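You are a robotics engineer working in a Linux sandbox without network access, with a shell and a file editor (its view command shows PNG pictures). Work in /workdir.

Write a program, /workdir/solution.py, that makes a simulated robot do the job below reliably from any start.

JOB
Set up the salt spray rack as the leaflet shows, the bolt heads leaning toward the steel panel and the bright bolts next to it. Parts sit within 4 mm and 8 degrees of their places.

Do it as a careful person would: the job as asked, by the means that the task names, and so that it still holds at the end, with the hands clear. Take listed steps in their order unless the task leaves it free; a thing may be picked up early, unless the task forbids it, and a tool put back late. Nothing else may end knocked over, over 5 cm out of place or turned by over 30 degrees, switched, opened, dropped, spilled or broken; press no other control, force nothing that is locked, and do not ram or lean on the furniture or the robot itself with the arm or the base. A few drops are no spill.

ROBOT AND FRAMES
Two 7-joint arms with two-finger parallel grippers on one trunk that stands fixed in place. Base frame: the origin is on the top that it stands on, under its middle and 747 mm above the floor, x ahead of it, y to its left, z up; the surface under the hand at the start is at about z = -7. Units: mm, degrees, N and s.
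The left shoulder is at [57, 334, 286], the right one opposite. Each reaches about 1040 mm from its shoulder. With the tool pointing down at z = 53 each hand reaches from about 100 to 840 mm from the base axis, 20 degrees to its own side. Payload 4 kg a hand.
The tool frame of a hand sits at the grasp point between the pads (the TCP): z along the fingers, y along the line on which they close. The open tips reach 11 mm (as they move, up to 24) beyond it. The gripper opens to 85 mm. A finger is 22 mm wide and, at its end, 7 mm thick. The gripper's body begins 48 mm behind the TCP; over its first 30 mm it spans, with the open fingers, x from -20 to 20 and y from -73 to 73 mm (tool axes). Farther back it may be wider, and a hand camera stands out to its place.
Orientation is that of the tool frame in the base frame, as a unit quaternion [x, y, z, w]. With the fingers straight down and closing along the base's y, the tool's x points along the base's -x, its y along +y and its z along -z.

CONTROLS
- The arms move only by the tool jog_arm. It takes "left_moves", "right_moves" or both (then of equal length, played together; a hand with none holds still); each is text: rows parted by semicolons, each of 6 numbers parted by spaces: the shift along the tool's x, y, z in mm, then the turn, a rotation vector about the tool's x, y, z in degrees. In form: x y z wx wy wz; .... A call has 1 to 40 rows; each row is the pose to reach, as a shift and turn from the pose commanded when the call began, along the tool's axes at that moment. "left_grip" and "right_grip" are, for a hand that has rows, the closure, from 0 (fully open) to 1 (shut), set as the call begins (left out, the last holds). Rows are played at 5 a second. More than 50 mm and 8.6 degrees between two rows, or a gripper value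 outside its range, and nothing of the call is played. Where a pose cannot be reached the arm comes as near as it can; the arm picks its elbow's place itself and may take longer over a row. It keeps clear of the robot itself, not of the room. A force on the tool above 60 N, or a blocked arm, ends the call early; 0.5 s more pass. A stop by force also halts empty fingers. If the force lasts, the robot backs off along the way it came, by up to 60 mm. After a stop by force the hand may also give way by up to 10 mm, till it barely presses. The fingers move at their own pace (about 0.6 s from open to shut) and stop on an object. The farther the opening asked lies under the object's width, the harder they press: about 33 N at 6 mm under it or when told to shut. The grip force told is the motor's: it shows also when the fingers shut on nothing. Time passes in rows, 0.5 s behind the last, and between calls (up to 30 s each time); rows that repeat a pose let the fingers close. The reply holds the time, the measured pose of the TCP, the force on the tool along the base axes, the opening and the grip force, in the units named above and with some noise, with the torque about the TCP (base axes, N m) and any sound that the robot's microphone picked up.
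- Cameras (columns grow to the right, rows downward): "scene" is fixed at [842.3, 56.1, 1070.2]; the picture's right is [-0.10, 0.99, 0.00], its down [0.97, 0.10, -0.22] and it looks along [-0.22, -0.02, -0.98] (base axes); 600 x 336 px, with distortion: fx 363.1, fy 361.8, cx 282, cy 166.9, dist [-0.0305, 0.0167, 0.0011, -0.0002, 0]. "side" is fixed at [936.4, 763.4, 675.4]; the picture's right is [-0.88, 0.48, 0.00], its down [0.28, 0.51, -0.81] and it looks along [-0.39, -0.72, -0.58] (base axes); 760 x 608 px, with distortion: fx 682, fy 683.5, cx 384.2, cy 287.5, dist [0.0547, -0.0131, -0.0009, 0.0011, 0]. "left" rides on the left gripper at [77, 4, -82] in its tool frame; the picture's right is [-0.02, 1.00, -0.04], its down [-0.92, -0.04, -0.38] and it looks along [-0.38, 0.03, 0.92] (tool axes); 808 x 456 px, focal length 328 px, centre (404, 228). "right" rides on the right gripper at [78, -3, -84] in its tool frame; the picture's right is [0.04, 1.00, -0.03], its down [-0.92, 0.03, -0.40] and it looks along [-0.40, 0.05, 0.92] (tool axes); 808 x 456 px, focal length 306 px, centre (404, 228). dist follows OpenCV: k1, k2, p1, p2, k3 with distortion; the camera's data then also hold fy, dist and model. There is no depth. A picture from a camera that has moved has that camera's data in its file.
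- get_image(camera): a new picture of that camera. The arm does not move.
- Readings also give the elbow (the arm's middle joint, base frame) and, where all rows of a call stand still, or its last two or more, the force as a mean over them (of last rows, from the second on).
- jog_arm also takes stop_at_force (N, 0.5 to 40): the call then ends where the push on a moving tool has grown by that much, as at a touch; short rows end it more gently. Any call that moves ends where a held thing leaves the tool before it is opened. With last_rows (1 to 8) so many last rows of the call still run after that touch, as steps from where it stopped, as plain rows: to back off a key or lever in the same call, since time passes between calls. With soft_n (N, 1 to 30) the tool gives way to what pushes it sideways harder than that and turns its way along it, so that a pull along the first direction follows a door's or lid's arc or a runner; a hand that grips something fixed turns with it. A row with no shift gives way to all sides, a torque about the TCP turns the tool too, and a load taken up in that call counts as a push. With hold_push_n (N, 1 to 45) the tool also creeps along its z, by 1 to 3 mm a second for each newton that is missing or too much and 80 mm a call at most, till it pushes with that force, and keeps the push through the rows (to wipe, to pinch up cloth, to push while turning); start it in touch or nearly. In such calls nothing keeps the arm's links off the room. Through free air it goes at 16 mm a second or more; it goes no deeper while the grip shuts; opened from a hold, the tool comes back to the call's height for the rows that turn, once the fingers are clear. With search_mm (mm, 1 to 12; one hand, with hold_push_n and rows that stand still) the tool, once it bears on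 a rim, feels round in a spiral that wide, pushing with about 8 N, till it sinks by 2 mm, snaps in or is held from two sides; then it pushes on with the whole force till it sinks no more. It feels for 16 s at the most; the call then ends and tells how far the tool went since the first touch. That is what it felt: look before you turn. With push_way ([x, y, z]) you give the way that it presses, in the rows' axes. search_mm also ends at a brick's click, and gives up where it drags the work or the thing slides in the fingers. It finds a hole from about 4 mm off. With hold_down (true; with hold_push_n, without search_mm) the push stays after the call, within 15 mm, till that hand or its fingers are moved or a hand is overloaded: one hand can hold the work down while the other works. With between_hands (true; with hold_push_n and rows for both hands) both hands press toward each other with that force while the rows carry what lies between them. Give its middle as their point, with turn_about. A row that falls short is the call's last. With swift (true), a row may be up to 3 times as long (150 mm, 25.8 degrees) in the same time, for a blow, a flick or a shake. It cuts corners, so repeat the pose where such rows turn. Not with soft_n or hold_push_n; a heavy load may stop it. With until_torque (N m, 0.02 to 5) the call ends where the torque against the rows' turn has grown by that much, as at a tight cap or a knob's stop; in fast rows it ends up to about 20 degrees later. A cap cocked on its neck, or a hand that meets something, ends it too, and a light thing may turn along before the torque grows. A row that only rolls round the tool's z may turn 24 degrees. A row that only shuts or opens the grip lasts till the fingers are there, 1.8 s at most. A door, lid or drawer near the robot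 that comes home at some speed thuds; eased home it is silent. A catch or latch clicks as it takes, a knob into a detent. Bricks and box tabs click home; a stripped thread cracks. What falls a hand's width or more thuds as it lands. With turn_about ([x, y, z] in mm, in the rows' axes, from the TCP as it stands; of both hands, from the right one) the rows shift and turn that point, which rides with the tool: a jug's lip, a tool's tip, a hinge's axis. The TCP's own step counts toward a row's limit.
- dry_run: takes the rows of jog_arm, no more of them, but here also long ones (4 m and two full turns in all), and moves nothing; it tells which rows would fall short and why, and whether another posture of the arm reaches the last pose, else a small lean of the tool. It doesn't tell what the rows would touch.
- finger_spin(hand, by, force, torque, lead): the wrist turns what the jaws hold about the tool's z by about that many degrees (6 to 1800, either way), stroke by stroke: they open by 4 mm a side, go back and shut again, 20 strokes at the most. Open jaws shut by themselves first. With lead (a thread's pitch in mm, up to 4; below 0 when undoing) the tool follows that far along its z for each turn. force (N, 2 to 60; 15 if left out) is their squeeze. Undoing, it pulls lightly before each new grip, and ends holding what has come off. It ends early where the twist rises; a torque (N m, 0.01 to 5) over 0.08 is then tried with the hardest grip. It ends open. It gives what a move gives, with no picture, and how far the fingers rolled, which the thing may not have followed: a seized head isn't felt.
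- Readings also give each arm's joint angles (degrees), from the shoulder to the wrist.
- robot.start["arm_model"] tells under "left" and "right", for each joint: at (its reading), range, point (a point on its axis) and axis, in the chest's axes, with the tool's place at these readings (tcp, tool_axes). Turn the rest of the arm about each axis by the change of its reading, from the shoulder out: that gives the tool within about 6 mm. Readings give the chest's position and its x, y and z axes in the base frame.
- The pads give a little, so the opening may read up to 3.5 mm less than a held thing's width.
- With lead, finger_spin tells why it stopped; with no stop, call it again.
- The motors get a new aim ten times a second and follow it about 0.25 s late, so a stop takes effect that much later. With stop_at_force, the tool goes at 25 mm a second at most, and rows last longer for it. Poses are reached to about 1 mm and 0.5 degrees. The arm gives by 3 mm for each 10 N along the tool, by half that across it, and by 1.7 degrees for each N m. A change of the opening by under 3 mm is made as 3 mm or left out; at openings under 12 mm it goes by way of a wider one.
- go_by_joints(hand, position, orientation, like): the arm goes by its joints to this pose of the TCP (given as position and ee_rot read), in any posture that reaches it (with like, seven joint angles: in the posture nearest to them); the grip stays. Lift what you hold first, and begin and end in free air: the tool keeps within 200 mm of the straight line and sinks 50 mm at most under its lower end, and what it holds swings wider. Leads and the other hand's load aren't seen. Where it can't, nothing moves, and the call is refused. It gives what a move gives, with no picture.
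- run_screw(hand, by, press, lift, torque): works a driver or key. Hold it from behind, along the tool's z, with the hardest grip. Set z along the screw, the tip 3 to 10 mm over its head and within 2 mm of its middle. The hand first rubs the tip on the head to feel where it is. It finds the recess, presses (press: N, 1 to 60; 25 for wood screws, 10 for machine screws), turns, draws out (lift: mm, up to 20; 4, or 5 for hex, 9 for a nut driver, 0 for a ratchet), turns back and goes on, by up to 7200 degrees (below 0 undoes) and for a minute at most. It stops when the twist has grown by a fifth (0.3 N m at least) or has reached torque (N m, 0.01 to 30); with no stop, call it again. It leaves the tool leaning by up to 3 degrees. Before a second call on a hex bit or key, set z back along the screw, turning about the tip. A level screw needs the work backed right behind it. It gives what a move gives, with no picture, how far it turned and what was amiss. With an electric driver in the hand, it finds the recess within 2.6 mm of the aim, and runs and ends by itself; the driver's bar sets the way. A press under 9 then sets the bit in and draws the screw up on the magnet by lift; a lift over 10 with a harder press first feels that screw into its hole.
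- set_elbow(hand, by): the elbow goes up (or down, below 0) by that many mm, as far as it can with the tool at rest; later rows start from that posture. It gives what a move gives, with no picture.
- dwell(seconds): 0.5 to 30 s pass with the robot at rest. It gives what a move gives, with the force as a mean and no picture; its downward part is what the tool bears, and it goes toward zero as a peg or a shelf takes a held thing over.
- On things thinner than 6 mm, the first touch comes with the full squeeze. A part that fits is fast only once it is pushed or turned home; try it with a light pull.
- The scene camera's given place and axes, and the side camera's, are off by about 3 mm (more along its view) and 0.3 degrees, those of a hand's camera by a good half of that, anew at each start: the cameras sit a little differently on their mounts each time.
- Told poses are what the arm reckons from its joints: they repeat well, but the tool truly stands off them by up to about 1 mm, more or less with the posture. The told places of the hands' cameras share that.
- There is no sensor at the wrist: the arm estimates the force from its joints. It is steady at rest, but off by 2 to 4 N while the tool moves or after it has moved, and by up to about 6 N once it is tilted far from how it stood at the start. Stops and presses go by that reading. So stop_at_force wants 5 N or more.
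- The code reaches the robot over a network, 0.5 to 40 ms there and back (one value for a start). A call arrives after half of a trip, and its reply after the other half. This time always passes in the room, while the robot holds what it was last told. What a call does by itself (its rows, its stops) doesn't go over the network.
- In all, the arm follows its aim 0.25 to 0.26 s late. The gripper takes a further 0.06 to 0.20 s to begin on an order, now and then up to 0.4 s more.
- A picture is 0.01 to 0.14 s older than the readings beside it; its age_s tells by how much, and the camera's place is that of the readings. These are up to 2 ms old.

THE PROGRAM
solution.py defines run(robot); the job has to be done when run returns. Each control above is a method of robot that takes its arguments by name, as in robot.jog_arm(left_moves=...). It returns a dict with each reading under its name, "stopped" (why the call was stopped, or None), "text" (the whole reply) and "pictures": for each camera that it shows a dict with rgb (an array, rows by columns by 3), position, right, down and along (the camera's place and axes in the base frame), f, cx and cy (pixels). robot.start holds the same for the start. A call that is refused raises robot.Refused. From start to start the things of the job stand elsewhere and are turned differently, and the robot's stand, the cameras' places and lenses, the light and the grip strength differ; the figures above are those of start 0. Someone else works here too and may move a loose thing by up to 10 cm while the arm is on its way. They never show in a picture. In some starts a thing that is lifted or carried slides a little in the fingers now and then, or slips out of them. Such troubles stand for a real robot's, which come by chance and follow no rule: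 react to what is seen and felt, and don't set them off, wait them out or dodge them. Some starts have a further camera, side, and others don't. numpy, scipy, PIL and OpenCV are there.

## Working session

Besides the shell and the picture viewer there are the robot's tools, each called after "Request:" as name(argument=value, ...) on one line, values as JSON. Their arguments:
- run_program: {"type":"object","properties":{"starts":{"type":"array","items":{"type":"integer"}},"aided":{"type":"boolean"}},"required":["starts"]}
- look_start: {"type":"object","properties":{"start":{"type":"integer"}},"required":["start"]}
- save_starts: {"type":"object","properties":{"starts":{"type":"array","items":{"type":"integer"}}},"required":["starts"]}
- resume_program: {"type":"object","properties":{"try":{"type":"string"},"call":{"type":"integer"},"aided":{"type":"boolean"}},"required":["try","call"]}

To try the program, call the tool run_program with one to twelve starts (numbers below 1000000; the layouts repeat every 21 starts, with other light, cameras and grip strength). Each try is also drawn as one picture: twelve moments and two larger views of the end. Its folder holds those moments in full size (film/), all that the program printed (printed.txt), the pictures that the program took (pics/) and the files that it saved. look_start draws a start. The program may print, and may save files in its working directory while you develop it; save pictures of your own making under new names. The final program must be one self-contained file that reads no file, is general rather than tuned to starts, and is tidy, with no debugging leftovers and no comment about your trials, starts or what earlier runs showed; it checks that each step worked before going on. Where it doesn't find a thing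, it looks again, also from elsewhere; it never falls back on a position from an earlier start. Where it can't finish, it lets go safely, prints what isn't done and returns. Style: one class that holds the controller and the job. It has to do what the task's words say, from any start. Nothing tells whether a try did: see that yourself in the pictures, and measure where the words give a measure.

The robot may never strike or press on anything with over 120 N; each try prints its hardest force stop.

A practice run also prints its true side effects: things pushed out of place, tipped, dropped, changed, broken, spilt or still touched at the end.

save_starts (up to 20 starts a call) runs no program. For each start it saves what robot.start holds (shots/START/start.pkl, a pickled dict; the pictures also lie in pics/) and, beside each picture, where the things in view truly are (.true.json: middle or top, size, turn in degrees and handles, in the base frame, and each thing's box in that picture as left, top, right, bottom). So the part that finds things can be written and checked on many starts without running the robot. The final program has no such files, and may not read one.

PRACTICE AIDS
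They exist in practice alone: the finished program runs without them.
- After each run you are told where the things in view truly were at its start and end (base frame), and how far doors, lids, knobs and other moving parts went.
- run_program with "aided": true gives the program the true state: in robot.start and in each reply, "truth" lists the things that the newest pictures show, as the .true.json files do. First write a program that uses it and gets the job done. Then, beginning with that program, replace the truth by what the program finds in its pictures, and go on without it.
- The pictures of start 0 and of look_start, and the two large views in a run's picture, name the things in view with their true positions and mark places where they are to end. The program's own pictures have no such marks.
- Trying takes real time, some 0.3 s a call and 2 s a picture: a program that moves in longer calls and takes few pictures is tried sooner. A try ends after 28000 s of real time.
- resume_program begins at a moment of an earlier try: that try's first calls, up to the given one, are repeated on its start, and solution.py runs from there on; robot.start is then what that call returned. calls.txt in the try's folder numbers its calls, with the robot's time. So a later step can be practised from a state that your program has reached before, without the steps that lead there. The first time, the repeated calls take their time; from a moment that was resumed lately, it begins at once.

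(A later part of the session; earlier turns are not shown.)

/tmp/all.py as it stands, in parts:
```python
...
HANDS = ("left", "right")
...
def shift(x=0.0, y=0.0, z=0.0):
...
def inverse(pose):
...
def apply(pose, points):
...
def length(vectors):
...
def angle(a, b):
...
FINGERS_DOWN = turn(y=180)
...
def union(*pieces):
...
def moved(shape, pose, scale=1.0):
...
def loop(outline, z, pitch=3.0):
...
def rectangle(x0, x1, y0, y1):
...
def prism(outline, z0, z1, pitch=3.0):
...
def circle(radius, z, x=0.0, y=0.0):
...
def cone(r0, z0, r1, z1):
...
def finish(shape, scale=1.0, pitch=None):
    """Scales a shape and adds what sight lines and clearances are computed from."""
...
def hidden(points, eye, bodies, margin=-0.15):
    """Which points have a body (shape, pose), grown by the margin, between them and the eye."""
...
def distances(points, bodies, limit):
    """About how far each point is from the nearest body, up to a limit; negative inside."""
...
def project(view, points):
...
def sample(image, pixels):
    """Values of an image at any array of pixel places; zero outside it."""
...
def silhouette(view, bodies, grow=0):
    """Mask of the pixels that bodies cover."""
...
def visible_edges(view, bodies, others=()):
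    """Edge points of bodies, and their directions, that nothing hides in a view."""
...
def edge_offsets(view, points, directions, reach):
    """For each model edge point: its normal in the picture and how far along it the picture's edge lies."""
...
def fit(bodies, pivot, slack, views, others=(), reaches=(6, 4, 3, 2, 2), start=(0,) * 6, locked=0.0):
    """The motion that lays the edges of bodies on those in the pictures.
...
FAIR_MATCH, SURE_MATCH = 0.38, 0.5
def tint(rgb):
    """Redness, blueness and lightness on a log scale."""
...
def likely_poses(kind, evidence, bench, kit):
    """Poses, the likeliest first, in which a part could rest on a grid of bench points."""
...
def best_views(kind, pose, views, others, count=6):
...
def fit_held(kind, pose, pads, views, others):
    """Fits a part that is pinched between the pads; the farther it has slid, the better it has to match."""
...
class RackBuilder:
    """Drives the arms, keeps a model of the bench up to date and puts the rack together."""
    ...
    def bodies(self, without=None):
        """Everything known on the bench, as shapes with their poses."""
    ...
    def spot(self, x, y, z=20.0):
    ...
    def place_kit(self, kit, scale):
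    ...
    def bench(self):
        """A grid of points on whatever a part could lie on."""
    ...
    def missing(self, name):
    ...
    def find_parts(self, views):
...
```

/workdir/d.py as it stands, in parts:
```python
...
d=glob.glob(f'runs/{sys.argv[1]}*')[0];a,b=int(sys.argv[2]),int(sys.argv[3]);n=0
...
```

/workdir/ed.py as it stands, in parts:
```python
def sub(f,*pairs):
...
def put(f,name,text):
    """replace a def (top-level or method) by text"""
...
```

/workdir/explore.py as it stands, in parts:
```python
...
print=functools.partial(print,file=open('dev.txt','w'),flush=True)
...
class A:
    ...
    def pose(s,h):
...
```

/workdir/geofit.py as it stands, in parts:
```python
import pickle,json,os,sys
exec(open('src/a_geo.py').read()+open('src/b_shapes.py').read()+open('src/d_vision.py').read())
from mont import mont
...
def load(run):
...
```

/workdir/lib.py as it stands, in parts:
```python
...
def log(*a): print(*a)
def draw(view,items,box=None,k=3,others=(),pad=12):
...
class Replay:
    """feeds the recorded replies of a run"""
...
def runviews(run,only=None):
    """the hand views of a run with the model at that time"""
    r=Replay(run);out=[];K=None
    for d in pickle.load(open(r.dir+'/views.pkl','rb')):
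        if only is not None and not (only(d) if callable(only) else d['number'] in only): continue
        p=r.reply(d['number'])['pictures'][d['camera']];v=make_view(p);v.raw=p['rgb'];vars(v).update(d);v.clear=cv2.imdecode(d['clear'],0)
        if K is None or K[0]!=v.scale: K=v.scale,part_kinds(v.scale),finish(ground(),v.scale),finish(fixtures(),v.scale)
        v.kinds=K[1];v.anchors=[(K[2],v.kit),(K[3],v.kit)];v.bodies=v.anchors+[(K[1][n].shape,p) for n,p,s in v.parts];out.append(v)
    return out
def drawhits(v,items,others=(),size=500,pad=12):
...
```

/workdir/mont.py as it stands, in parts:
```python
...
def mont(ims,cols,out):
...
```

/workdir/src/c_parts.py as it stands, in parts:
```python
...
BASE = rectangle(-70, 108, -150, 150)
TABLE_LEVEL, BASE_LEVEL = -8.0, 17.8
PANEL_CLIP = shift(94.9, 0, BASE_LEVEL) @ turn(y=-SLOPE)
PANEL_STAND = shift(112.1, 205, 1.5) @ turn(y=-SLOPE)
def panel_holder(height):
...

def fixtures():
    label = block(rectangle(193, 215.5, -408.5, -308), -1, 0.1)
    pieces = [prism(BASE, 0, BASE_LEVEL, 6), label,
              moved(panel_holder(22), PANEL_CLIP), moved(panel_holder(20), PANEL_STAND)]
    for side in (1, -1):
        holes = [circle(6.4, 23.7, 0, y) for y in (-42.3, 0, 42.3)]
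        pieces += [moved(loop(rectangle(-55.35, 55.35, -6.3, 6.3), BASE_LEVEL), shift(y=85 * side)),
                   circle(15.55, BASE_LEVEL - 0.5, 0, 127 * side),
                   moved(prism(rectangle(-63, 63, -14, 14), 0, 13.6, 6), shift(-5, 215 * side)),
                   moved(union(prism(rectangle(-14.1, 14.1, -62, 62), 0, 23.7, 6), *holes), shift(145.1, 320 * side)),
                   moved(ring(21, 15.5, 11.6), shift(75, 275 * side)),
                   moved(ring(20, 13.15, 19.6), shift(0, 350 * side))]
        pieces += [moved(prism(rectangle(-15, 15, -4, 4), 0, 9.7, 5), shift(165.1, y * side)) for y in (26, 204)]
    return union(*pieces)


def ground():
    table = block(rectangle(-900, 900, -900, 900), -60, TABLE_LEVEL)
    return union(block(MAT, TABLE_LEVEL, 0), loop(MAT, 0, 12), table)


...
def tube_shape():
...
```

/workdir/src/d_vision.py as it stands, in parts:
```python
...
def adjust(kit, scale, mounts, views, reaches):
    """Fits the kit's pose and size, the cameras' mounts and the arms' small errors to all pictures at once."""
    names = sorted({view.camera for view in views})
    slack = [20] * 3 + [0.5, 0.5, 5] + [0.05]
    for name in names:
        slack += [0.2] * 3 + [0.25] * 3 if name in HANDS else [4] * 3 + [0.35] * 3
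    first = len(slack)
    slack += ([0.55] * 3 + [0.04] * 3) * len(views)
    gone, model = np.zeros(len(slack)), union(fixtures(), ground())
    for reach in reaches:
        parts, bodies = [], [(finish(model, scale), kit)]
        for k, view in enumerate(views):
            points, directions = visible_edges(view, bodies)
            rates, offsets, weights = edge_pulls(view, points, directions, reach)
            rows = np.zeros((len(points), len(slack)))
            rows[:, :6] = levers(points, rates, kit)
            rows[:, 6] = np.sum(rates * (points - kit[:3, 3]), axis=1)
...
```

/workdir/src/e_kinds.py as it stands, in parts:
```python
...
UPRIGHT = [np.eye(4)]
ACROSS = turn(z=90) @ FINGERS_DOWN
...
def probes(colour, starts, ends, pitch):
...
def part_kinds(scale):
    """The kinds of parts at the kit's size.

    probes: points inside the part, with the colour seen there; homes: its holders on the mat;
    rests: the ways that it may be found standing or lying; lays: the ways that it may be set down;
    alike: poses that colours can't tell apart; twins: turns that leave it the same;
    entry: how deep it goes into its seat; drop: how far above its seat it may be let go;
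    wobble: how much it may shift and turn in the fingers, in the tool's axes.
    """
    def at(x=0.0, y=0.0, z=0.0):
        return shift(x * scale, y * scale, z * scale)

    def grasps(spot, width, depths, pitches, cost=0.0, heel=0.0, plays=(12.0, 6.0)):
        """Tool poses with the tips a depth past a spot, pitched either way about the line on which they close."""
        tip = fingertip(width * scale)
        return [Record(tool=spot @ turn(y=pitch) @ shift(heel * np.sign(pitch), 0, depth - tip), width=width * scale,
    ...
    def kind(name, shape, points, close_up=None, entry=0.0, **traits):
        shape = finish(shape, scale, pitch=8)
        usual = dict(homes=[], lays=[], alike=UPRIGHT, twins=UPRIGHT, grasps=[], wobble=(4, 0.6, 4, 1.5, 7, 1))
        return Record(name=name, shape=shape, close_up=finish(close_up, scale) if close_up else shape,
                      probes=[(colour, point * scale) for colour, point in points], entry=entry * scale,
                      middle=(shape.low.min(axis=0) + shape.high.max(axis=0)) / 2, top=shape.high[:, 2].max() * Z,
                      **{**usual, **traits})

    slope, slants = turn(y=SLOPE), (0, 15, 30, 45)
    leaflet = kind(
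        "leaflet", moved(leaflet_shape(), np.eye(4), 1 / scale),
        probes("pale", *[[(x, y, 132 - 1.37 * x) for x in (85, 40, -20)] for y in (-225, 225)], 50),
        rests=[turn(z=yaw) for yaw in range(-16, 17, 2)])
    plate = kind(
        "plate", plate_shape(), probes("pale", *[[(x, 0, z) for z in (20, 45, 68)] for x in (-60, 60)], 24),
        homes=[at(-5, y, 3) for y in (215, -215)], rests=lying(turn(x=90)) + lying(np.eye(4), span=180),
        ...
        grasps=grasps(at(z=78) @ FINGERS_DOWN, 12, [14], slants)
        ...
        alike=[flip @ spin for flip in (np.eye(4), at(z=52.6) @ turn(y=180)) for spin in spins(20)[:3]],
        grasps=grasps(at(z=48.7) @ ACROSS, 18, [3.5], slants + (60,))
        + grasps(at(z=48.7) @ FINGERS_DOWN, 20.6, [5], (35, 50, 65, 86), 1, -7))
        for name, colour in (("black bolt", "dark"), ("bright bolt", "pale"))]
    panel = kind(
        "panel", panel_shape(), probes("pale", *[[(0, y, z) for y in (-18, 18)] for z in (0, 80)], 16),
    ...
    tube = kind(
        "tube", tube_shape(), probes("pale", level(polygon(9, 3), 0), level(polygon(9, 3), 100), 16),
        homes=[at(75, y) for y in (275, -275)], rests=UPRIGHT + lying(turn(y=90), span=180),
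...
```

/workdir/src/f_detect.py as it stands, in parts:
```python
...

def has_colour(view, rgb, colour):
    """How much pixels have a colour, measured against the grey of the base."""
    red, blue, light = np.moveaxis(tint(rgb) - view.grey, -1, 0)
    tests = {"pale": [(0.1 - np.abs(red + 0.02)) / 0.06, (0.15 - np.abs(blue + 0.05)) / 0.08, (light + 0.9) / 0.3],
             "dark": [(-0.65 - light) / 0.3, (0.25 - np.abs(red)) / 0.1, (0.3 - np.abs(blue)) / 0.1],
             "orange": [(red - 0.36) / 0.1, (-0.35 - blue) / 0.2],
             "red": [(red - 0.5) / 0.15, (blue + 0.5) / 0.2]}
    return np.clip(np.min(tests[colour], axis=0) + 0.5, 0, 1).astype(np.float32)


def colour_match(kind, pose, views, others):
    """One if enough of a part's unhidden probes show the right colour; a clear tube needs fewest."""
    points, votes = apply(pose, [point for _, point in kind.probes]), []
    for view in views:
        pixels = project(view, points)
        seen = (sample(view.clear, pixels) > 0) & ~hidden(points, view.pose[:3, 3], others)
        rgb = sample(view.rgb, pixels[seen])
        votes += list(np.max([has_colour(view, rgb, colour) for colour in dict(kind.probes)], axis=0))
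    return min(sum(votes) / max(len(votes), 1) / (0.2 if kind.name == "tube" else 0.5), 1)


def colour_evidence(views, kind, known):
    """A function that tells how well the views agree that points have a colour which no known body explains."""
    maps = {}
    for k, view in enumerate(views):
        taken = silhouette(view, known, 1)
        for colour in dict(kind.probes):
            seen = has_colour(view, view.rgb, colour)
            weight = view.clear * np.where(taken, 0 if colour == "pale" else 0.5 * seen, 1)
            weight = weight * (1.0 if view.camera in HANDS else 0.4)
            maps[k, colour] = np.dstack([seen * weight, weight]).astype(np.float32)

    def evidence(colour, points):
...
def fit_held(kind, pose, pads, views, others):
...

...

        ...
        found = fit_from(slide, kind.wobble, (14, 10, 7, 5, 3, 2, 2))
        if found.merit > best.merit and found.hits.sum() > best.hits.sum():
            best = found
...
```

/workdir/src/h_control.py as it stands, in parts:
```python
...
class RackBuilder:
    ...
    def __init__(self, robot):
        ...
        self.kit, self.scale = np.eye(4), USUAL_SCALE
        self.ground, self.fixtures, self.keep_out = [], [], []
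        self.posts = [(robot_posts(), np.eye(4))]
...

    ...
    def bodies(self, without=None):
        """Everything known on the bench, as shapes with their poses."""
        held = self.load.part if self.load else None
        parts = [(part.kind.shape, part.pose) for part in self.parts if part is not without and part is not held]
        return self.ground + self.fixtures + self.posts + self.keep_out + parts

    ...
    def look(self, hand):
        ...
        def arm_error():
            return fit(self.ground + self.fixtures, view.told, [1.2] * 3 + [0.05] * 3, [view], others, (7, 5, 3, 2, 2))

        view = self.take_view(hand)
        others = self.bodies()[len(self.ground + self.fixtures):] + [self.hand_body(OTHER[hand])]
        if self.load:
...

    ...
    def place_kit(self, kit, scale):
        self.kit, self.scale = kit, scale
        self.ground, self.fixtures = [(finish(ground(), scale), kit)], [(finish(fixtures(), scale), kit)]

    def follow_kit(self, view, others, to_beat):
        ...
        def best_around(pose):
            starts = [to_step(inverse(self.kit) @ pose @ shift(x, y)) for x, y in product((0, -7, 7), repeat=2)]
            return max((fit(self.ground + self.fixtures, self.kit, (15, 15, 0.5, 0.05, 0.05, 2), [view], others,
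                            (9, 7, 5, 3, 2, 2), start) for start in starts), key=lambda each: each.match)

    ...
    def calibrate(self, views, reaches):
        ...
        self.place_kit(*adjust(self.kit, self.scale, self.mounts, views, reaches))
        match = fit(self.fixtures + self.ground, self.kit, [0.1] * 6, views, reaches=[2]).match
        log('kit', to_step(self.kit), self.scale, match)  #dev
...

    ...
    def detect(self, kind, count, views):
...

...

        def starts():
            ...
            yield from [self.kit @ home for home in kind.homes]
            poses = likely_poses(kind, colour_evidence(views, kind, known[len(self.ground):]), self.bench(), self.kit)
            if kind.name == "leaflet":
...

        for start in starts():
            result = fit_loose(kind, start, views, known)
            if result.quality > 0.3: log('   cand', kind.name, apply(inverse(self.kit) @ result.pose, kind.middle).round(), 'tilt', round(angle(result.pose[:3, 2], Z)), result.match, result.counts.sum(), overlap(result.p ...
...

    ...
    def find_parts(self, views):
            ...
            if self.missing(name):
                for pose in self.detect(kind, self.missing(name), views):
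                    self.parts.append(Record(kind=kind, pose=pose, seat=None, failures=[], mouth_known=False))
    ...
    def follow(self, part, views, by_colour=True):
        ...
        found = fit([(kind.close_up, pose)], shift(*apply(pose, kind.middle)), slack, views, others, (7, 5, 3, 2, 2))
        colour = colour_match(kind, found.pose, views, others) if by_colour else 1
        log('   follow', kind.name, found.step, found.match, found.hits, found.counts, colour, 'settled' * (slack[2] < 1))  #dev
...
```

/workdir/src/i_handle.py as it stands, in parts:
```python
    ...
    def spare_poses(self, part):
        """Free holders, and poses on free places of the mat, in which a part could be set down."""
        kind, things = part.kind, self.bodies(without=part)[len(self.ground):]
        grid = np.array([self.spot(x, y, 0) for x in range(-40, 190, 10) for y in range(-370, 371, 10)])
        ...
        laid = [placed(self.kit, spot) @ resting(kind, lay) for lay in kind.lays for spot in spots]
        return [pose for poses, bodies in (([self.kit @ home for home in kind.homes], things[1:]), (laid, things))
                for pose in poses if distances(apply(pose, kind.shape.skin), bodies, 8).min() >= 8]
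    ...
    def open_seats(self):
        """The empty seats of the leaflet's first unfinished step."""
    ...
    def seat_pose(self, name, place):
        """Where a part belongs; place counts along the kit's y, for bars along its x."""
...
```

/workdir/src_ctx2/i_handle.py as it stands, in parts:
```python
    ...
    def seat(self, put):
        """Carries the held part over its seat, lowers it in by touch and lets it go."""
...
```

```bash
cd /workdir && python3 s.py 011 | cut -c1-150 | head -80; grep REPOSE runs/011*/dev.txt | cut -d: -f2 | head -5
```

```text
##### runs/011_start34 Not in the rack: bright bolt, panel, tube, tube, funnel, funnel
== black bolt 0 121 right costs [0.11 0.  0.85] short 4 lean [16 5]
   LOST black bolt [ 139. -306. 27.] None 125
== black bolt 0 132 right costs [0.11 0.  0.85] short 4 lean [16 5]
   LOST black bolt [ 139. -307. 28.] None 134
== black bolt 0 141 right costs [0.11 0.  0.85] short 4 lean [17 5]
   LOST black bolt [ 139. -307. 28.] None 143
== black bolt 0 150 right costs [0.11 0.  0.85] short 4 lean [17 5]
   LOST black bolt [ 139. -307. 28.] None 152
== black bolt 0 159 right costs [0.11 0.  0.85] short 4 lean [17 5]
   grip [-0.24 -0.01 -0.16 -0. 4.61 0.02] 0.552 [24] SLID
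== black bolt -1 177 right costs [0.11 0.24 0.85] short 4 lean [15 5]
   grip [-0.3 0.13 -0.21 0.13 4.46 0.01] 0.552 [24] SLID
== bright bolt 0 213 left costs [0.11 0.  0.85] short 4 lean [15 35]
   #223 l n20 d [ 289.1 50.9 -154.8] miss [ 100.2 -224.6 -43.3 27. 16.8 69.5] w 6.4 j6 63/63 j7 20/13 sw -5 sp 487 STOP stopped in row 7 (left hand): 
   LOST bright bolt [170. 227. 106.] None 223
== bright bolt 0 229 right costs [0.11 0.02 0.85] short 4 lean [16 5]
   grip [-0.5 -0.05 -0.36 0.64 3.86 0.09] 0.607 [51] SLID
   grip [ 0.28 0.15 1.21 0.52 -4.78 -0.04] 0.66 [48 41] SLID
   grip [ 0. 0.21 -1.27 0.03 5.99 0. ] 0.62 [24 21] SLID
== bright bolt -1 255 right costs [0.44 0.11 0.97] short 6 lean [15 26]
   LOST bright bolt [ 134. -345. 35.] None 258
   STOPOVER panel [105. 196. 7. 0. -20. -0.] True
== bright bolt -1 265 left costs [0.  0.05 0.03] short 0 lean [19 20]
   grip [-2.44 -0.63 0.94 0.24 -2.56 -0.52] 0.771 [25 66] SLID
   grip [-0.03 -0.08 1.86 0.56 1.1 -0.03] 0.742 [25 67] SLID
   #287 l n14 d [-0.5 -0.5 25. ] miss [ 0.1 0.5 -12.6 -0.1 -0. -0.3] w 1.3 j6 32/36 j7 -13/-29 sw -9 sp 386 {'stop_at_force': 8.0} STOP stopped in row
   grip [ 0.1 0.11 -4.6 0.78 0.98 -0.12] 0.76 [24 67] SLID
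   #296 l n14 d [ 0.1 -0.9 25. ] miss [ 0.2 0.7 -17.6 0.4 -0. 0.4] w 1.3 j6 33/38 j7 -11/-27 sw -9 sp 392 {'stop_at_force': 8.0} STOP stopped in row 8
   #297 l n2 d [-0. 0. -0.] miss [ 1. -2.9 15.4 -0.2 -0. -0.8] w 1.6 j6 31/35 j7 -11/-28 sw -9 sp 390 {'hold_push_n': 10, 'search_mm': 3} STOP stopped
   SEARCHED 2.138
   STOPOVER panel [105. 196. 7. 0. -20. -0.] True
== bright bolt -1 302 left costs [0.11 0.  0. ] short 0 lean [24 25]
   #318 l n14 d [ 6.5 -0.1 24.1] miss [ -2.5 0. -10. 0.1 0. -0.2] w 1.3 j6 54/57 j7 -8/-20 sw -10 sp 468 {'stop_at_force': 8.0} STOP stopped in row 11
   #325 l n14 d [ 6.7 -0.2 24.1] miss [-2.8 -0.8 -9.7 -0.2 0. 0.3] w 1.6 j6 54/57 j7 -8/-19 sw -9 sp 468 {'stop_at_force': 8.0} STOP stopped in row 11
   #326 l n2 d [-0. 0. 0.] miss [ 1.8 0.6 6.2 0.5 -0.4 0.1] w 1.6 j6 54/57 j7 -9/-19 sw -9 sp 468 {'hold_push_n': 10, 'search_mm': 3} SHORT {'left_mea
   SEARCHED 3.655
   #333 l n14 d [ 6.2 -0.1 23.9] miss [-1. 0.3 -3.6 0. 0.2 -0. ] w 1.3 j6 53/56 j7 -10/-20 sw -9 sp 465 {'stop_at_force': 8.0} STOP stopped in row 14 
   SEARCHED 0.625
   STOPOVER panel [105. 196. 7. -31. -0. 177.] True
== bright bolt -1 338 right costs [0.11 0.08 0.07] short 0 lean [26 25]
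   grip [ 1.19 -0.92 -4.14 -0.98 -21.43 -0.32] 0.696 [27 80] SLID
   grip [ 0.25 1.1 0.33 -0. -0.12 1.54] 0.766 [27 79] SLID
   STOPOVER panel [105. 196. 7. -31. -0. 177.] True
== bright bolt -1 367 right costs [0.44 0.  0. ] short 0 lean [35 36]
   grip [ 2.55 -0.75 -0.72 0.33 0.42 -0.87] 0.695 [22 78] SLID
   STOPOVER panel [105. 196. 7. 0. -20. -0.] True
== bright bolt -1 390 right costs [0.11 0.52 0.65] short 0 lean [24 25]
   STOPOVER panel [105. 196. 7. 0. -20. -0.] True
== bright bolt -1 414 left costs [0.  0.03 0.03] short 0 lean [20 20]
   grip [-0.33 -0.51 -0.96 0.38 -4.81 -0.46] 0.74 [26 65] SLID
   grip [ 2.27 -0.84 -1.08 1.3 1.62 -0.58] 0.739 [23 41] SLID
   STOPOVER panel [105. 196. 7. 0. -20. -0.] True
== bright bolt -1 440 left costs [0.11 0.  0. ] short 0 lean [25 25]
   #458 l n14 d [ 6.5 0.1 24.1] miss [-2.3 -0. -9.1 0.4 0.1 0. ] w 1.3 j6 53/57 j7 -4/-20 sw -14 sp 468 {'stop_at_force': 8.0} STOP stopped in row 11 
   #465 l n14 d [ 6.8 -0.1 24.1] miss [-2.7 0. -8.5 -0.2 -0.1 -0.4] w 1.6 j6 54/57 j7 -4/-19 sw -13 sp 469 {'stop_at_force': 8.0} STOP stopped in row 
   #466 l n2 d [0. 0. 0.] miss [ 1.1 -2.1 4.3 -0.4 0.4 0.6] w 1.6 j6 53/56 j7 -4/-19 sw -12 sp 466 {'hold_push_n': 10, 'search_mm': 3} SHORT {'left_me
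   SEARCHED 4.45
   #467 l n6 d [ -6.6 0.3 -24.7] miss [-1.1 -2.2 4.3 0.3 -0.3 -0.1] w 1.3 j6 56/59 j7 -4/-18 sw -12 sp 469 SHORT
   #473 l n14 d [ 6.6 -0.1 23.7] miss [-1.5 -0.5 -3.8 0.4 -0.1 0.1] w 1.6 j6 53/57 j7 -5/-20 sw -12 sp 467 {'stop_at_force': 8.0} STOP stopped in row 
   #474 l n2 d [-0. 0. 0.] miss [ 7.3 0.9 2.1 0.4 1.1 -0.4] w 1.6 j6 52/55 j7 -7/-21 sw -12 sp 468 {'hold_push_n': 10, 'search_mm': 4} SHORT {'left_me
   SEARCHED 0.049
   grip [ 0.08 -0.81 0.04 1.7 0.72 -1.21] 0.571 [23] SLID
   #476 l n6 d [ -7.3 -0.3 -28.9] miss [-3.1 6.4 4.6 -0.5 -1.1 0.5] w 1.3 j6 56/60 j7 -7/-19 sw -11 sp 474 SHORT
   KIT MOVED [-1.77 0.49 -0.08 -0.03 0.05 0.33]
   grip [ 2.03 0.85 1.24 0.07 -1.38 1.06] 0.69 [24] SLID
   #482 l n14 d [ 6.4 -0.9 24.2] miss [ -3. -0. -12.5 -0.2 -0. -0.2] w 1.3 j6 54/57 j7 -5/-17 sw -10 sp 465 {'stop_at_force': 8.0} STOP stopped in row
   #483 l n2 d [0. 0. 0.] miss [ 2.9 -3.9 12.4 -0.6 -0.9 0.5] w 1.3 j6 53/56 j7 -4/-16 sw -10 sp 468 {'hold_push_n': 10, 'search_mm': 5} STOP stopped 
   SEARCHED -0.062
  seated 9 calls 488 real 1272.416 in robot 1179.469
##### runs/011_start39 
== black bolt 0 118 right costs [0.  0.  0.71] short 1 lean [2 20]
   STOPOVER black bolt [178. 135. 6. 66. -66. 71.] False
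== bright bolt 1 181 right costs [0.11 0.  0.85] short 4 lean [16 5]
   grip [-0.62 -0.14 -0.4 0.3 4.36 -0.09] 0.696 [51] SLID
   grip [-0.36 0.04 0.22 -0.22 -2.58 -0.09] 0.69 [49 33] SLID
   grip [-1.13 0.37 1.33 -0.18 -3.53 -0.01] 0.621 [22 2] SLID
== panel 0 247 left costs [0.11 0.47 0.63] short 0 lean [26 25]
   grip [ 2.45 -0.61 -3.04 1. -2.33 -0.61] 0.833 [24 67] SLID
   #264 l n10 d [ 3.9 -0.2 17.3] miss [ -2.5 -0.5 -10.8 0.2 -0.2 -0.2] w 1.6 j6 46/43 j7 9/15 sw 7 sp 458 {'stop_at_force': 8.0} STOP stopped in row 7
   REPOSE right 43.337 [0.  0.2 0.1 0.  0.  0. ] [-12.4, 19.7, -32.7, 82.9, 10.6, 80.4, 159.4] 5.32
   REPOSE left 22.345 [ 0.14 -0.11 -0.35 -0.01  0.1  -0.2 ] [56.5, 26.0, -23.6, 102.1, 18.5, 81.1, 86.6] 4.38
   REPOSE right 27.982 [ 0.16 -0.23  0.06 -0.01 -0.05  0.09] [83.5, 36.1, 20.9, 98.8, 17.5, 35.9, -128.6] 3.031
   REPOSE right 23.904 [ 0.63 -0.35  0.12  0.02 -0.   -0.15] [5.4, 74.1, -19.7, 43.8, -32.4, 100.5, 65.9] 4.838
   REPOSE left 24.732 [ 0.02 -0.07 -0.11  0.14  0.02 -0.13] [74.6, 22.8, 29.9, 122.6, 15.6, 33.9, -13.6] 4.03
```

View /workdir/runs/011_start39/film.png

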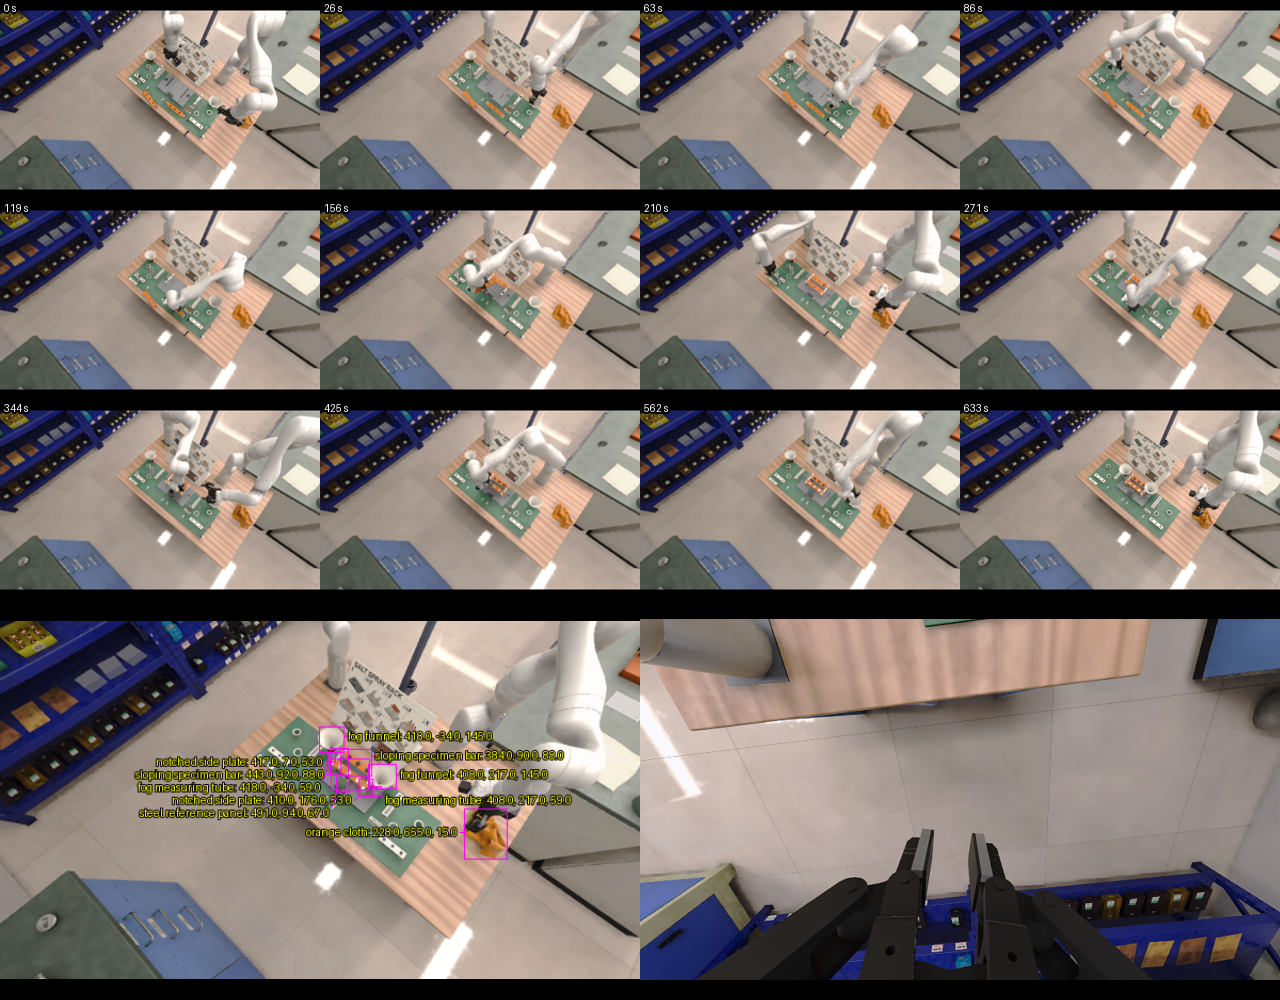

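```bash
cd /workdir && python3 d.py 011_start34 121 135 q | grep -v look | cut -c1-130; python3 d.py 011_start34 223 266 q | grep -E "cand|follow|LOST|missing" | cut -c1-130; cat > t16.py <<'E'
from lib import *
ims=[]
def near(v,name,at): return min([p for nn,p,s in v.parts if nn==name],key=lambda p:length(apply(inverse(v.kit)@p,[0,0,25])[:2]-at))
def around(v,c,r=70,size=400):
    P=project(v,apply(v.kit,np.array(c)+r*np.array([[1,1,0],[-1,-1,0],[1,-1,0],[-1,1,0]])));return draw(v,[],np.r_[np.maximum(P.min(0),0),P.max(0)].astype(int),size)
v=runviews('011_start39',lambda d:d['number']>366)[-1];ims.append(around(v,(0,0,90)))
V={v.number:v for v in runviews('011_start34',lambda d:d['number'] in (125,134,258) or 224<d['number']<230 or (d['load'] and 160<d['number']<172))}
print(list(V))
for n in (125,134):
    v=V[n];p=near(v,'black bolt',(139,-306));ims.append(drawhits(v,[(v.kinds['black bolt'].shape,p)],[b for b in v.bodies if b[1] is not p],400,25))
v=V[258];p=near(v,'bright bolt',(134,-345));ims.append(drawhits(v,[(v.kinds['black bolt'].shape,p)],[b for b in v.bodies if b[1] is not p],400,25))
for n in V:
    if 224<n<230: ims.append(around(V[n],(175,210,5),60))
for n in [n for n in V if 160<n<172][:1]:
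    v=V[n];k=v.kinds['black bolt'];ims.append(drawhits(v,[(k.shape,v.load[1])],(),400,25));ims.append(drawhits(v,[(k.shape,fit_held(k,v.load[1],v.carrier@shift(z=16),[v],[]).pose)],(),400,25))
mont(ims,4,'v/a.png')
E
python3 t16.py
```

```text
follow black bolt [0.55 0.38 -0.46 -0.09 -0.41 -0.52] 0.673 [35] [47] 1
SEATED ('black bolt', 1) [-0.05 -0.67 -0.21] 0.3 121
== black bolt 0 121 ('right', 'costs', ([0.11, 0. , 0.85]), 'short', 4, 'lean', [16, 5])
follow black bolt [0.27 -0.07 0.01 -0. -0.01 -0.64] 0.741 [40] [49] 0.062 settled
LOST black bolt [139. -306. 27.] None 125
cand black bolt [139. -307. 28.] tilt 3 0.621 206 0.4 0.621
missing {}
== black bolt 0 132 ('right', 'costs', ([0.11, 0. , 0.85]), 'short', 4, 'lean', [16, 5])
follow black bolt [-0.02 0.04 0.01 -0. -0.01 -1.33] 0.759 [41] [49] 0.0 settled
LOST black bolt [139. -307. 28.] None 134
LOST bright bolt [170. 227. 106.] None 223
cand bright bolt [135. 264. 41.] tilt 14 0.389 252 0.1 0.389
cand bright bolt [134. 306. 36.] tilt 14 0.408 267 0.2 0.408
cand bright bolt [146. 348. 21.] tilt 3 0.351 203 0.6 0.351
cand bright bolt [134. -345. 35.] tilt 15 0.489 128 0.2 0.489
cand bright bolt [132. -295. 22.] tilt 14 0.305 100 0.4 0.305
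cand bright bolt [138. -266. 15.] tilt 9 0.324 97 0.6 0.324
cand bright bolt [172. 228. 8.] tilt 85 0.417 343 0.0 0.417
missing {}
follow bright bolt [0.12 -0.19 -0.01 -0.05 0.04 -1.19] 0.541 [40] [69] 1 settled
follow bright bolt [0.07 0.17 -0.03 -0.04 0.01 0.2] 0.624 [40 48] [69 67] 1 settled
follow bright bolt [0.84 0.2 -0.51 -1.56 1.26 0.48] 0.844 [38] [40] 1
follow bright bolt [1.35 -2.8 -0.1 3.13 -1.13 -5.72] 0.37 [17] [41] 1
LOST bright bolt [134. -345. 35.] None 258
cand bright bolt [138. 265. 28.] tilt 174 0.333 40 0.3 0.333
cand bright bolt [138. 304. 28.] tilt 172 0.364 39 0.3 0.364
cand bright bolt [145. 350. 16.] tilt 7 0.411 85 0.6 0.411
cand bright bolt [138. -346. 22.] tilt 171 0.361 128 0.4 0.361
cand bright bolt [138. -306. 25.] tilt 168 0.319 133 0.4 0.319
cand bright bolt [171. 211. 21.] tilt 161 0.517 113 0.0 0.517
missing {}
[125, 134, 169, 171, 225, 227, 258]
```

View /workdir/v/a.png

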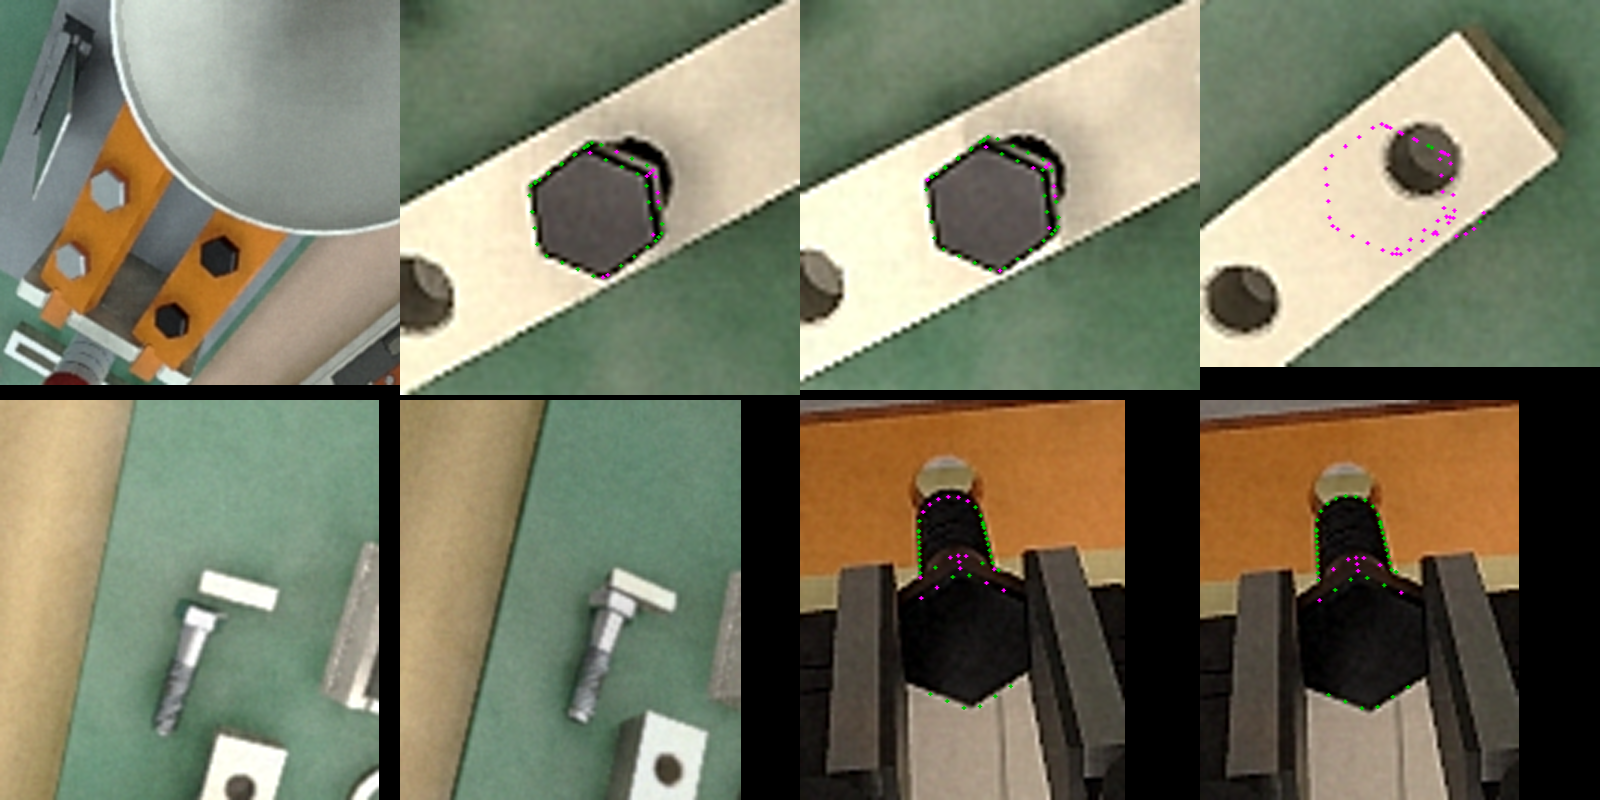

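```bash
cd /workdir && python3 - <<'E'
from ed import *
put('f_detect','has_colour','''
def has_colour(view, rgb, colour):
    """How much pixels have a colour, measured against the grey of the base; white and shiny things are just pale."""
    red, blue, light = np.moveaxis(tint(rgb) - view.grey, -1, 0)
    pale = [(0.1 - np.abs(red + 0.02)) / 0.06, (0.15 - np.abs(blue + 0.05)) / 0.08, (light + 0.9) / 0.3]
    tests = {"white": pale, "shiny": pale,
             "dark": [(-0.65 - light) / 0.3, (0.25 - np.abs(red)) / 0.1, (0.3 - np.abs(blue)) / 0.1],
             "orange": [(red - 0.36) / 0.1, (-0.35 - blue) / 0.2],
             "red": [(red - 0.5) / 0.15, (blue + 0.5) / 0.2]}
    return np.clip(np.min(tests[colour], axis=0) + 0.5, 0, 1).astype(np.float32)
''')
put('f_detect','colour_match','''
def colour_match(kind, pose, views, others):
    """One if enough of a part's unhidden probes show the right colour; a clear tube needs fewest."""
    enough = 0.2 if kind.name == "tube" else 0.5
    points, votes = apply(pose, [point for _, point in kind.probes]), [0.8 * enough] * 2
    others = others + [(face, pose) for face in kind.mirrors]
    for view in views:
        pixels = project(view, points)
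        seen = (sample(view.clear, pixels) > 0) & ~hidden(points, view.pose[:3, 3], others)
        rgb = sample(view.rgb, pixels[seen])
        votes += list(np.max([has_colour(view, rgb, colour) for colour in dict(kind.probes)], axis=0))
    return min(np.mean(votes) / enough, 1)


def unexplained(view, known):
    """A view in which the edges of known bodies don't count; it lists those of them that are plainly seen."""
    points, directions = visible_edges(view, known)
    _, offsets, strength = edge_offsets(view, points, directions, 2)
    strokes = np.stack([project(view, points + reach * directions) for reach in (-3, 3)], axis=1)
    clear = cv2.polylines(view.clear.copy(), list(np.round(strokes * 16).astype(np.int32)), False, 0, 2, shift=4)
    return Record(**{**vars(view), "clear": clear, "plain": points[(strength > 6) & (np.abs(offsets) < 0.8)]})
''')
put('f_detect','colour_evidence','''
def colour_evidence(views, kind, base, things):
    """A function that tells how well the views agree that points have a colour which no known body explains."""
    maps = {}
    for k, view in enumerate(views):
        on_base, on_things = silhouette(view, base, 1), silhouette(view, things, 1)
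        for colour in dict(kind.probes):
            seen, weight = has_colour(view, view.rgb, colour), view.clear * (1.0 if view.camera in HANDS else 0.4)
            if colour == "shiny":
                glints = np.hypot(*map(length, view.slopes)) * cv2.erode(view.clear, np.ones((3, 3)))
                busy = cv2.GaussianBlur(np.clip(glints / (view.faint + 4) - 0.5, 0, 1), (0, 0), 1.5) * 1.5
                seen = seen * np.where(on_base | on_things, np.minimum(busy, 1), 1)
            elif colour == "white":
                seen = seen * np.where(on_base, np.clip((tint(view.rgb) - view.grey)[..., 2] / 0.2 - 0.5, 0, 1), 1)
            weight = weight * np.where(on_things, {"white": 0, "shiny": 0.3}.get(colour, 0.5 * seen), 1)
            maps[k, colour] = np.dstack([seen * weight, weight]).astype(np.float32)

    def evidence(colour, points):
        total = sum(sample(maps[k, colour], project(view, points)) for k, view in enumerate(views))
        return (total[..., 0] + 0.1) / (total[..., 1] + 0.5)
    return evidence
''')
put('f_detect','fit_loose','''
def fit_loose(kind, pose, views, others, shakes=0):
    """Fits a part that lies about at a pose: in its look-alike poses, then from random poses round the best."""
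    def fit_from(start, reaches, shake=(0,) * 6):
        pivot = shift(*apply(start, kind.middle))
        found = fit([(kind.shape, start)], pivot, (6, 6, 4, 7, 7, 8), views, others, reaches, shake)
        covered = sum(hidden(view.plain, view.pose[:3, 3], [(kind.shape, found.pose)], -1).sum() for view in views)
        found.quality = found.hits.sum() / (found.counts.sum() + 2 * covered + 25)
        found.quality *= colour_match(kind, found.pose, views, others)
        return found

    def best_of(tries):
        return max(tries, key=lambda each: each.quality)

    views, chance = best_views(kind, pose, views, others), np.random.default_rng(0)
    best = best_of(fit_from(pose @ alike, (9, 7, 5, 3)) for alike in kind.alike)
    for count in range(shakes):
        shake = chance.normal(size=6) * (7, 7, 4, 10, 10, 12) * chance.uniform(0.3, 1.5)
        best = best_of([best, fit_from(best.pose @ kind.alike[count % len(kind.alike)], (10, 8, 5, 3, 2), shake)])
    return fit_from(best.pose, (4, 3, 2, 2))
''')
sub('f_detect','found.hits.sum() > best.hits.sum():','found.hits.sum() > best.hits.sum() + 3:')
s=open('src/e_kinds.py').read()
s=s.replace('("bright bolt", "pale")','("bright bolt", "shiny")').replace('tube_shape(), probes("pale"','tube_shape(), probes("shiny"').replace('probes("pale"','probes("white"')
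open('src/e_kinds.py','w').write(s)
sub('e_kinds','usual = dict(homes=[], lays=[], alike=UPRIGHT, twins=UPRIGHT, grasps=[], wobble=(4, 0.6, 4, 1.5, 7, 1))',
 'usual = dict(homes=[], lays=[], alike=UPRIGHT, twins=UPRIGHT, grasps=[], mirrors=[],\n                     wobble=(4, 0.6, 4, 1.5, 7, 1))',
 '''        grasps=grasps(at(z=48.7) @ ACROSS, 18''','''        mirrors=[finish(cone(10.5, 52.6, 10.5, 53.6), scale)],
        grasps=grasps(at(z=48.7) @ ACROSS, 18''',
 '''(35, 50, 65, 86), 1, -7))''','''(35, 50, 65, 86), 1, -7)
        + [grasp for z, roll in product((30, 12), (ACROSS, FINGERS_DOWN))
           for grasp in grasps(at(z=z) @ roll, 11.5, [4], (61, 86, 111), 2, plays=(12.0, 5.0))])''',
 '''    wobble: how much''','''    mirrors: faces whose colour tells nothing;
    wobble: how much''')
sub('c_parts','''    pieces = [prism(BASE, 0, BASE_LEVEL, 6), label,
              moved(panel_holder(22), PANEL_CLIP), moved(panel_holder(20), PANEL_STAND)]
''','''    pieces = [label, moved(panel_holder(22), PANEL_CLIP), moved(panel_holder(20), PANEL_STAND)]
''','''        pieces += [moved(loop(rectangle(-55.35, 55.35, -6.3, 6.3), BASE_LEVEL), shift(y=85 * side)),
                   circle(15.55, BASE_LEVEL - 0.5, 0, 127 * side),
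                   moved(prism(rectangle(-63''','''        pieces += [moved(prism(rectangle(-63''','''def fixtures():''','''def base_shape():
    slots = [moved(loop(rectangle(-55.35, 55.35, -6.3, 6.3), BASE_LEVEL), shift(y=y)) for y in (85, -85)]
    sockets = [circle(15.55, BASE_LEVEL - 0.5, 0, y) for y in (127, -127)]
    return union(prism(BASE, 0, BASE_LEVEL, 6), *slots, *sockets)


def holders_shape():''','def ground():','def ground_shape():')
sub('d_vision','union(fixtures(), ground())','union(ground_shape(), base_shape(), holders_shape())')
sub('h_control','self.ground, self.fixtures, self.keep_out = [], [], []','self.fixtures, self.keep_out = [], []',
 'return self.ground + self.fixtures + self.posts','return self.fixtures + self.posts',
 '"""Everything known on the bench, as shapes with their poses."""','"""Everything known on the bench, as shapes with their poses: first the ground, the base and the holders."""',
 'fit(self.ground + self.fixtures, view.told','fit(self.fixtures, view.told','len(self.ground + self.fixtures)','len(self.fixtures)',
 'self.ground, self.fixtures = [(finish(ground(), scale), kit)], [(finish(fixtures(), scale), kit)]','self.fixtures = [(finish(shape, scale), kit) for shape in (ground_shape(), base_shape(), holders_shape())]',
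 'fit(self.ground + self.fixtures, self.kit','fit(self.fixtures, self.kit','fit(self.fixtures + self.ground, self.kit','fit(self.fixtures, self.kit')
sub('i_handle','self.bodies(without=part)[len(self.ground):]','self.bodies(without=part)[1:]','things[1:]','things[2:]')
put('h_control','detect','''
    def is_real(self, kind, found):
        """Whether a fit is good enough, and lies inside nothing but a holder or a seat."""
        core = apply(found.pose, [point for _, point in kind.probes])
        places = self.places_for(kind)
        held = any(length((found.pose - place)[:3, 3]) < 8 and angle(found.pose[:3, 2], place[:3, 2]) < 9
                   for place in places)
        return found.quality > FAIR_MATCH and (held or np.mean(distances(core, self.bodies(), 9) < -1) < 0.15)

    def places_for(self, kind):
        seats = [self.seat_pose(*seat) for seat in self.open_seats() if seat[0] == kind.name]
        return seats + [self.kit @ home for home in kind.homes]

    def detect(self, kind, count, views, shakes):
        """Fits of up to so many parts of a kind, besides those already known."""
        known, found = self.bodies(), []
        views = [unexplained(view, known) for view in views]
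        core = np.array([point for _, point in kind.probes])

        def starts():
            yield from [(place, 0) for place in self.places_for(kind)]
            poses = likely_poses(kind, colour_evidence(views, kind, known[1:2], known[2:]), self.bench(), self.kit)
            if kind.name == "leaflet":
                poses = [pose for pose in poses if length(pose[:3, 3] - self.spot(-250, 0)) < 220]
            yield from [(pose, 0) for pose in poses[:7 + 3 * count]]
            yield from [(each.pose, shakes) for each in sorted(tried, key=lambda each: -each.quality)[:count + 2]]

        tried = []
        for start, effort in starts():
            result = fit_loose(kind, start, views, known, effort)
            tried.append(result)
            if result.quality > 0.28: log('   cand', kind.name, apply(inverse(self.kit) @ result.pose, kind.middle).round(), 'tilt', round(angle(result.pose[:3, 2], Z)), result.match, result.counts.sum(), effort, result.quality, self.is_real(kind, result))  #dev
            rivals = [np.mean(distances(apply(result.pose, core), [(kind.shape, each.pose)], 9) < 3) > 0.2
                      for each in found]
            to_beat = max([each.quality for each, rival in zip(found, rivals) if rival], default=0)
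            if result.quality > to_beat and self.is_real(kind, result):
                found = [each for each, rival in zip(found, rivals) if not rival] + [result]
            if sum(each.quality > SURE_MATCH for each in found) >= count:
                break
        return [each.pose for each in sorted(found, key=lambda each: -each.quality)[:count]]
''')
sub('h_control','self.detect(kind, self.missing(name), views)','self.detect(kind, self.missing(name), views, 24)')
s=open('lib.py').read()
s=s.replace("finish(ground(),v.scale),finish(fixtures(),v.scale)","[finish(x,v.scale) for x in (ground_shape(),base_shape(),holders_shape())]").replace("v.anchors=[(K[2],v.kit),(K[3],v.kit)]","v.anchors=[(x,v.kit) for x in K[2]]")
s+='''
def builder(run,v):
    """a builder that knows what was known at a view"""
    b=RackBuilder(Replay(run));b.place_kit(v.kit,v.scale);b.kinds=v.kinds
    b.parts=[Record(kind=b.kinds[n],pose=p,seat=s,failures=[],mouth_known=False) for n,p,s in v.parts];return b
'''
open('lib.py','w').write(s)
E
cat > t21.py <<'E'
from lib import *
run,name=sys.argv[1],sys.argv[2];V=runviews(run,list(map(int,sys.argv[3:])));b=builder(run,V[-1]);k=b.kinds[name];t=time.time()
P=b.detect(k,1,V,24);print(time.time()-t)
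if P: mont([drawhits(unexplained(v,b.bodies()),[(k.shape,P[0])],b.bodies(),400) for v in V],4,'v/a.png')
E
cat > t22.py <<'E'
from lib import *
import lib
# first survey on recorded starts
for st in map(int,sys.argv[1:]):
    b=RackBuilder(Replay(f'007_start{st}'));kit,scale,V,P=pickle.load(open(f'/tmp/sv{st}.pkl','rb'));b.place_kit(kit,scale);b.kinds=part_kinds(b.scale);Q={};lib.log=lambda*a:a[0]=='   cand' and Q.setdefault(a[1],[]).append('%d%s'%(a[-2]*100,'' if a[-1] else '-'))
    t=time.time();b.find_parts(V)
    err=[min([(length(apply(q.pose,q.kind.middle)-apply(p.pose,q.kind.middle))) for q in b.parts if q.kind.name==p.kind.name],default=999) for p in P]
    print(st,round(time.time()-t),'maxerr',np.round(sorted(err)[-2:],1),' '.join(n[:3]+':'+','.join(q) for n,q in Q.items()),flush=True)
E
python3 t21.py 011_start34 "bright bolt" 225 227; python3 t22.py 0 2 10 13 15 18 20
```

```text
   cand bright bolt [172. 228.   8.] tilt 87 0.474 168 0 0.425 True
   cand bright bolt [166. 434.  27.] tilt 178 0.464 79 0 0.375 False
   cand bright bolt [172. 228.   8.] tilt 85 0.5 165 24 0.447 True
   cand bright bolt [166. 434.  34.] tilt 173 0.457 100 24 0.384 True
   cand bright bolt [167. 196.   2.] tilt 147 0.558 47 24 0.362 False
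2.4083666801452637
0 9 maxerr [1.2 1.2] lea:80 pla:74,71 pan:64 fun:71,83 bar:83,80 tub:62,67 bla:65,67,77 bri:64,53,64
2 8 maxerr [1.8 3.1] lea:75 pla:73,76 pan:70 fun:79,71 bar:84,84 tub:72,65 bla:64,63,68 bri:56,59,55
10 8 maxerr [1.1 1.1] lea:62 pla:70,67 pan:72 fun:76,76 bar:77,80 tub:62,64 bla:63,74,68 bri:60,62,50
13 9 maxerr [1.3 2.2] lea:75 pla:71,74 pan:68 fun:69,82 bar:84,86 tub:61,54 bla:60,74,67 bri:56,57,63
15 10 maxerr [1.5 3.9] lea:78 pla:75,71 pan:41,62 fun:77,74,69 bar:84,86 tub:68,72 bla:71,68,66 bri:60,59,55
18 9 maxerr [1.6 2.2] lea:71 pla:78,75 pan:68 fun:81,86 bar:82,85 tub:76,76 bla:63,65,69 bri:57,52,59
20 17 maxerr [1.7 1.8] lea:80 pla:75,74 pan:69 fun:80,66 bar:86,82 tub:62,68 bla:64,71,70 bri:57,53,49,33-,58,53,49,37-,53
```

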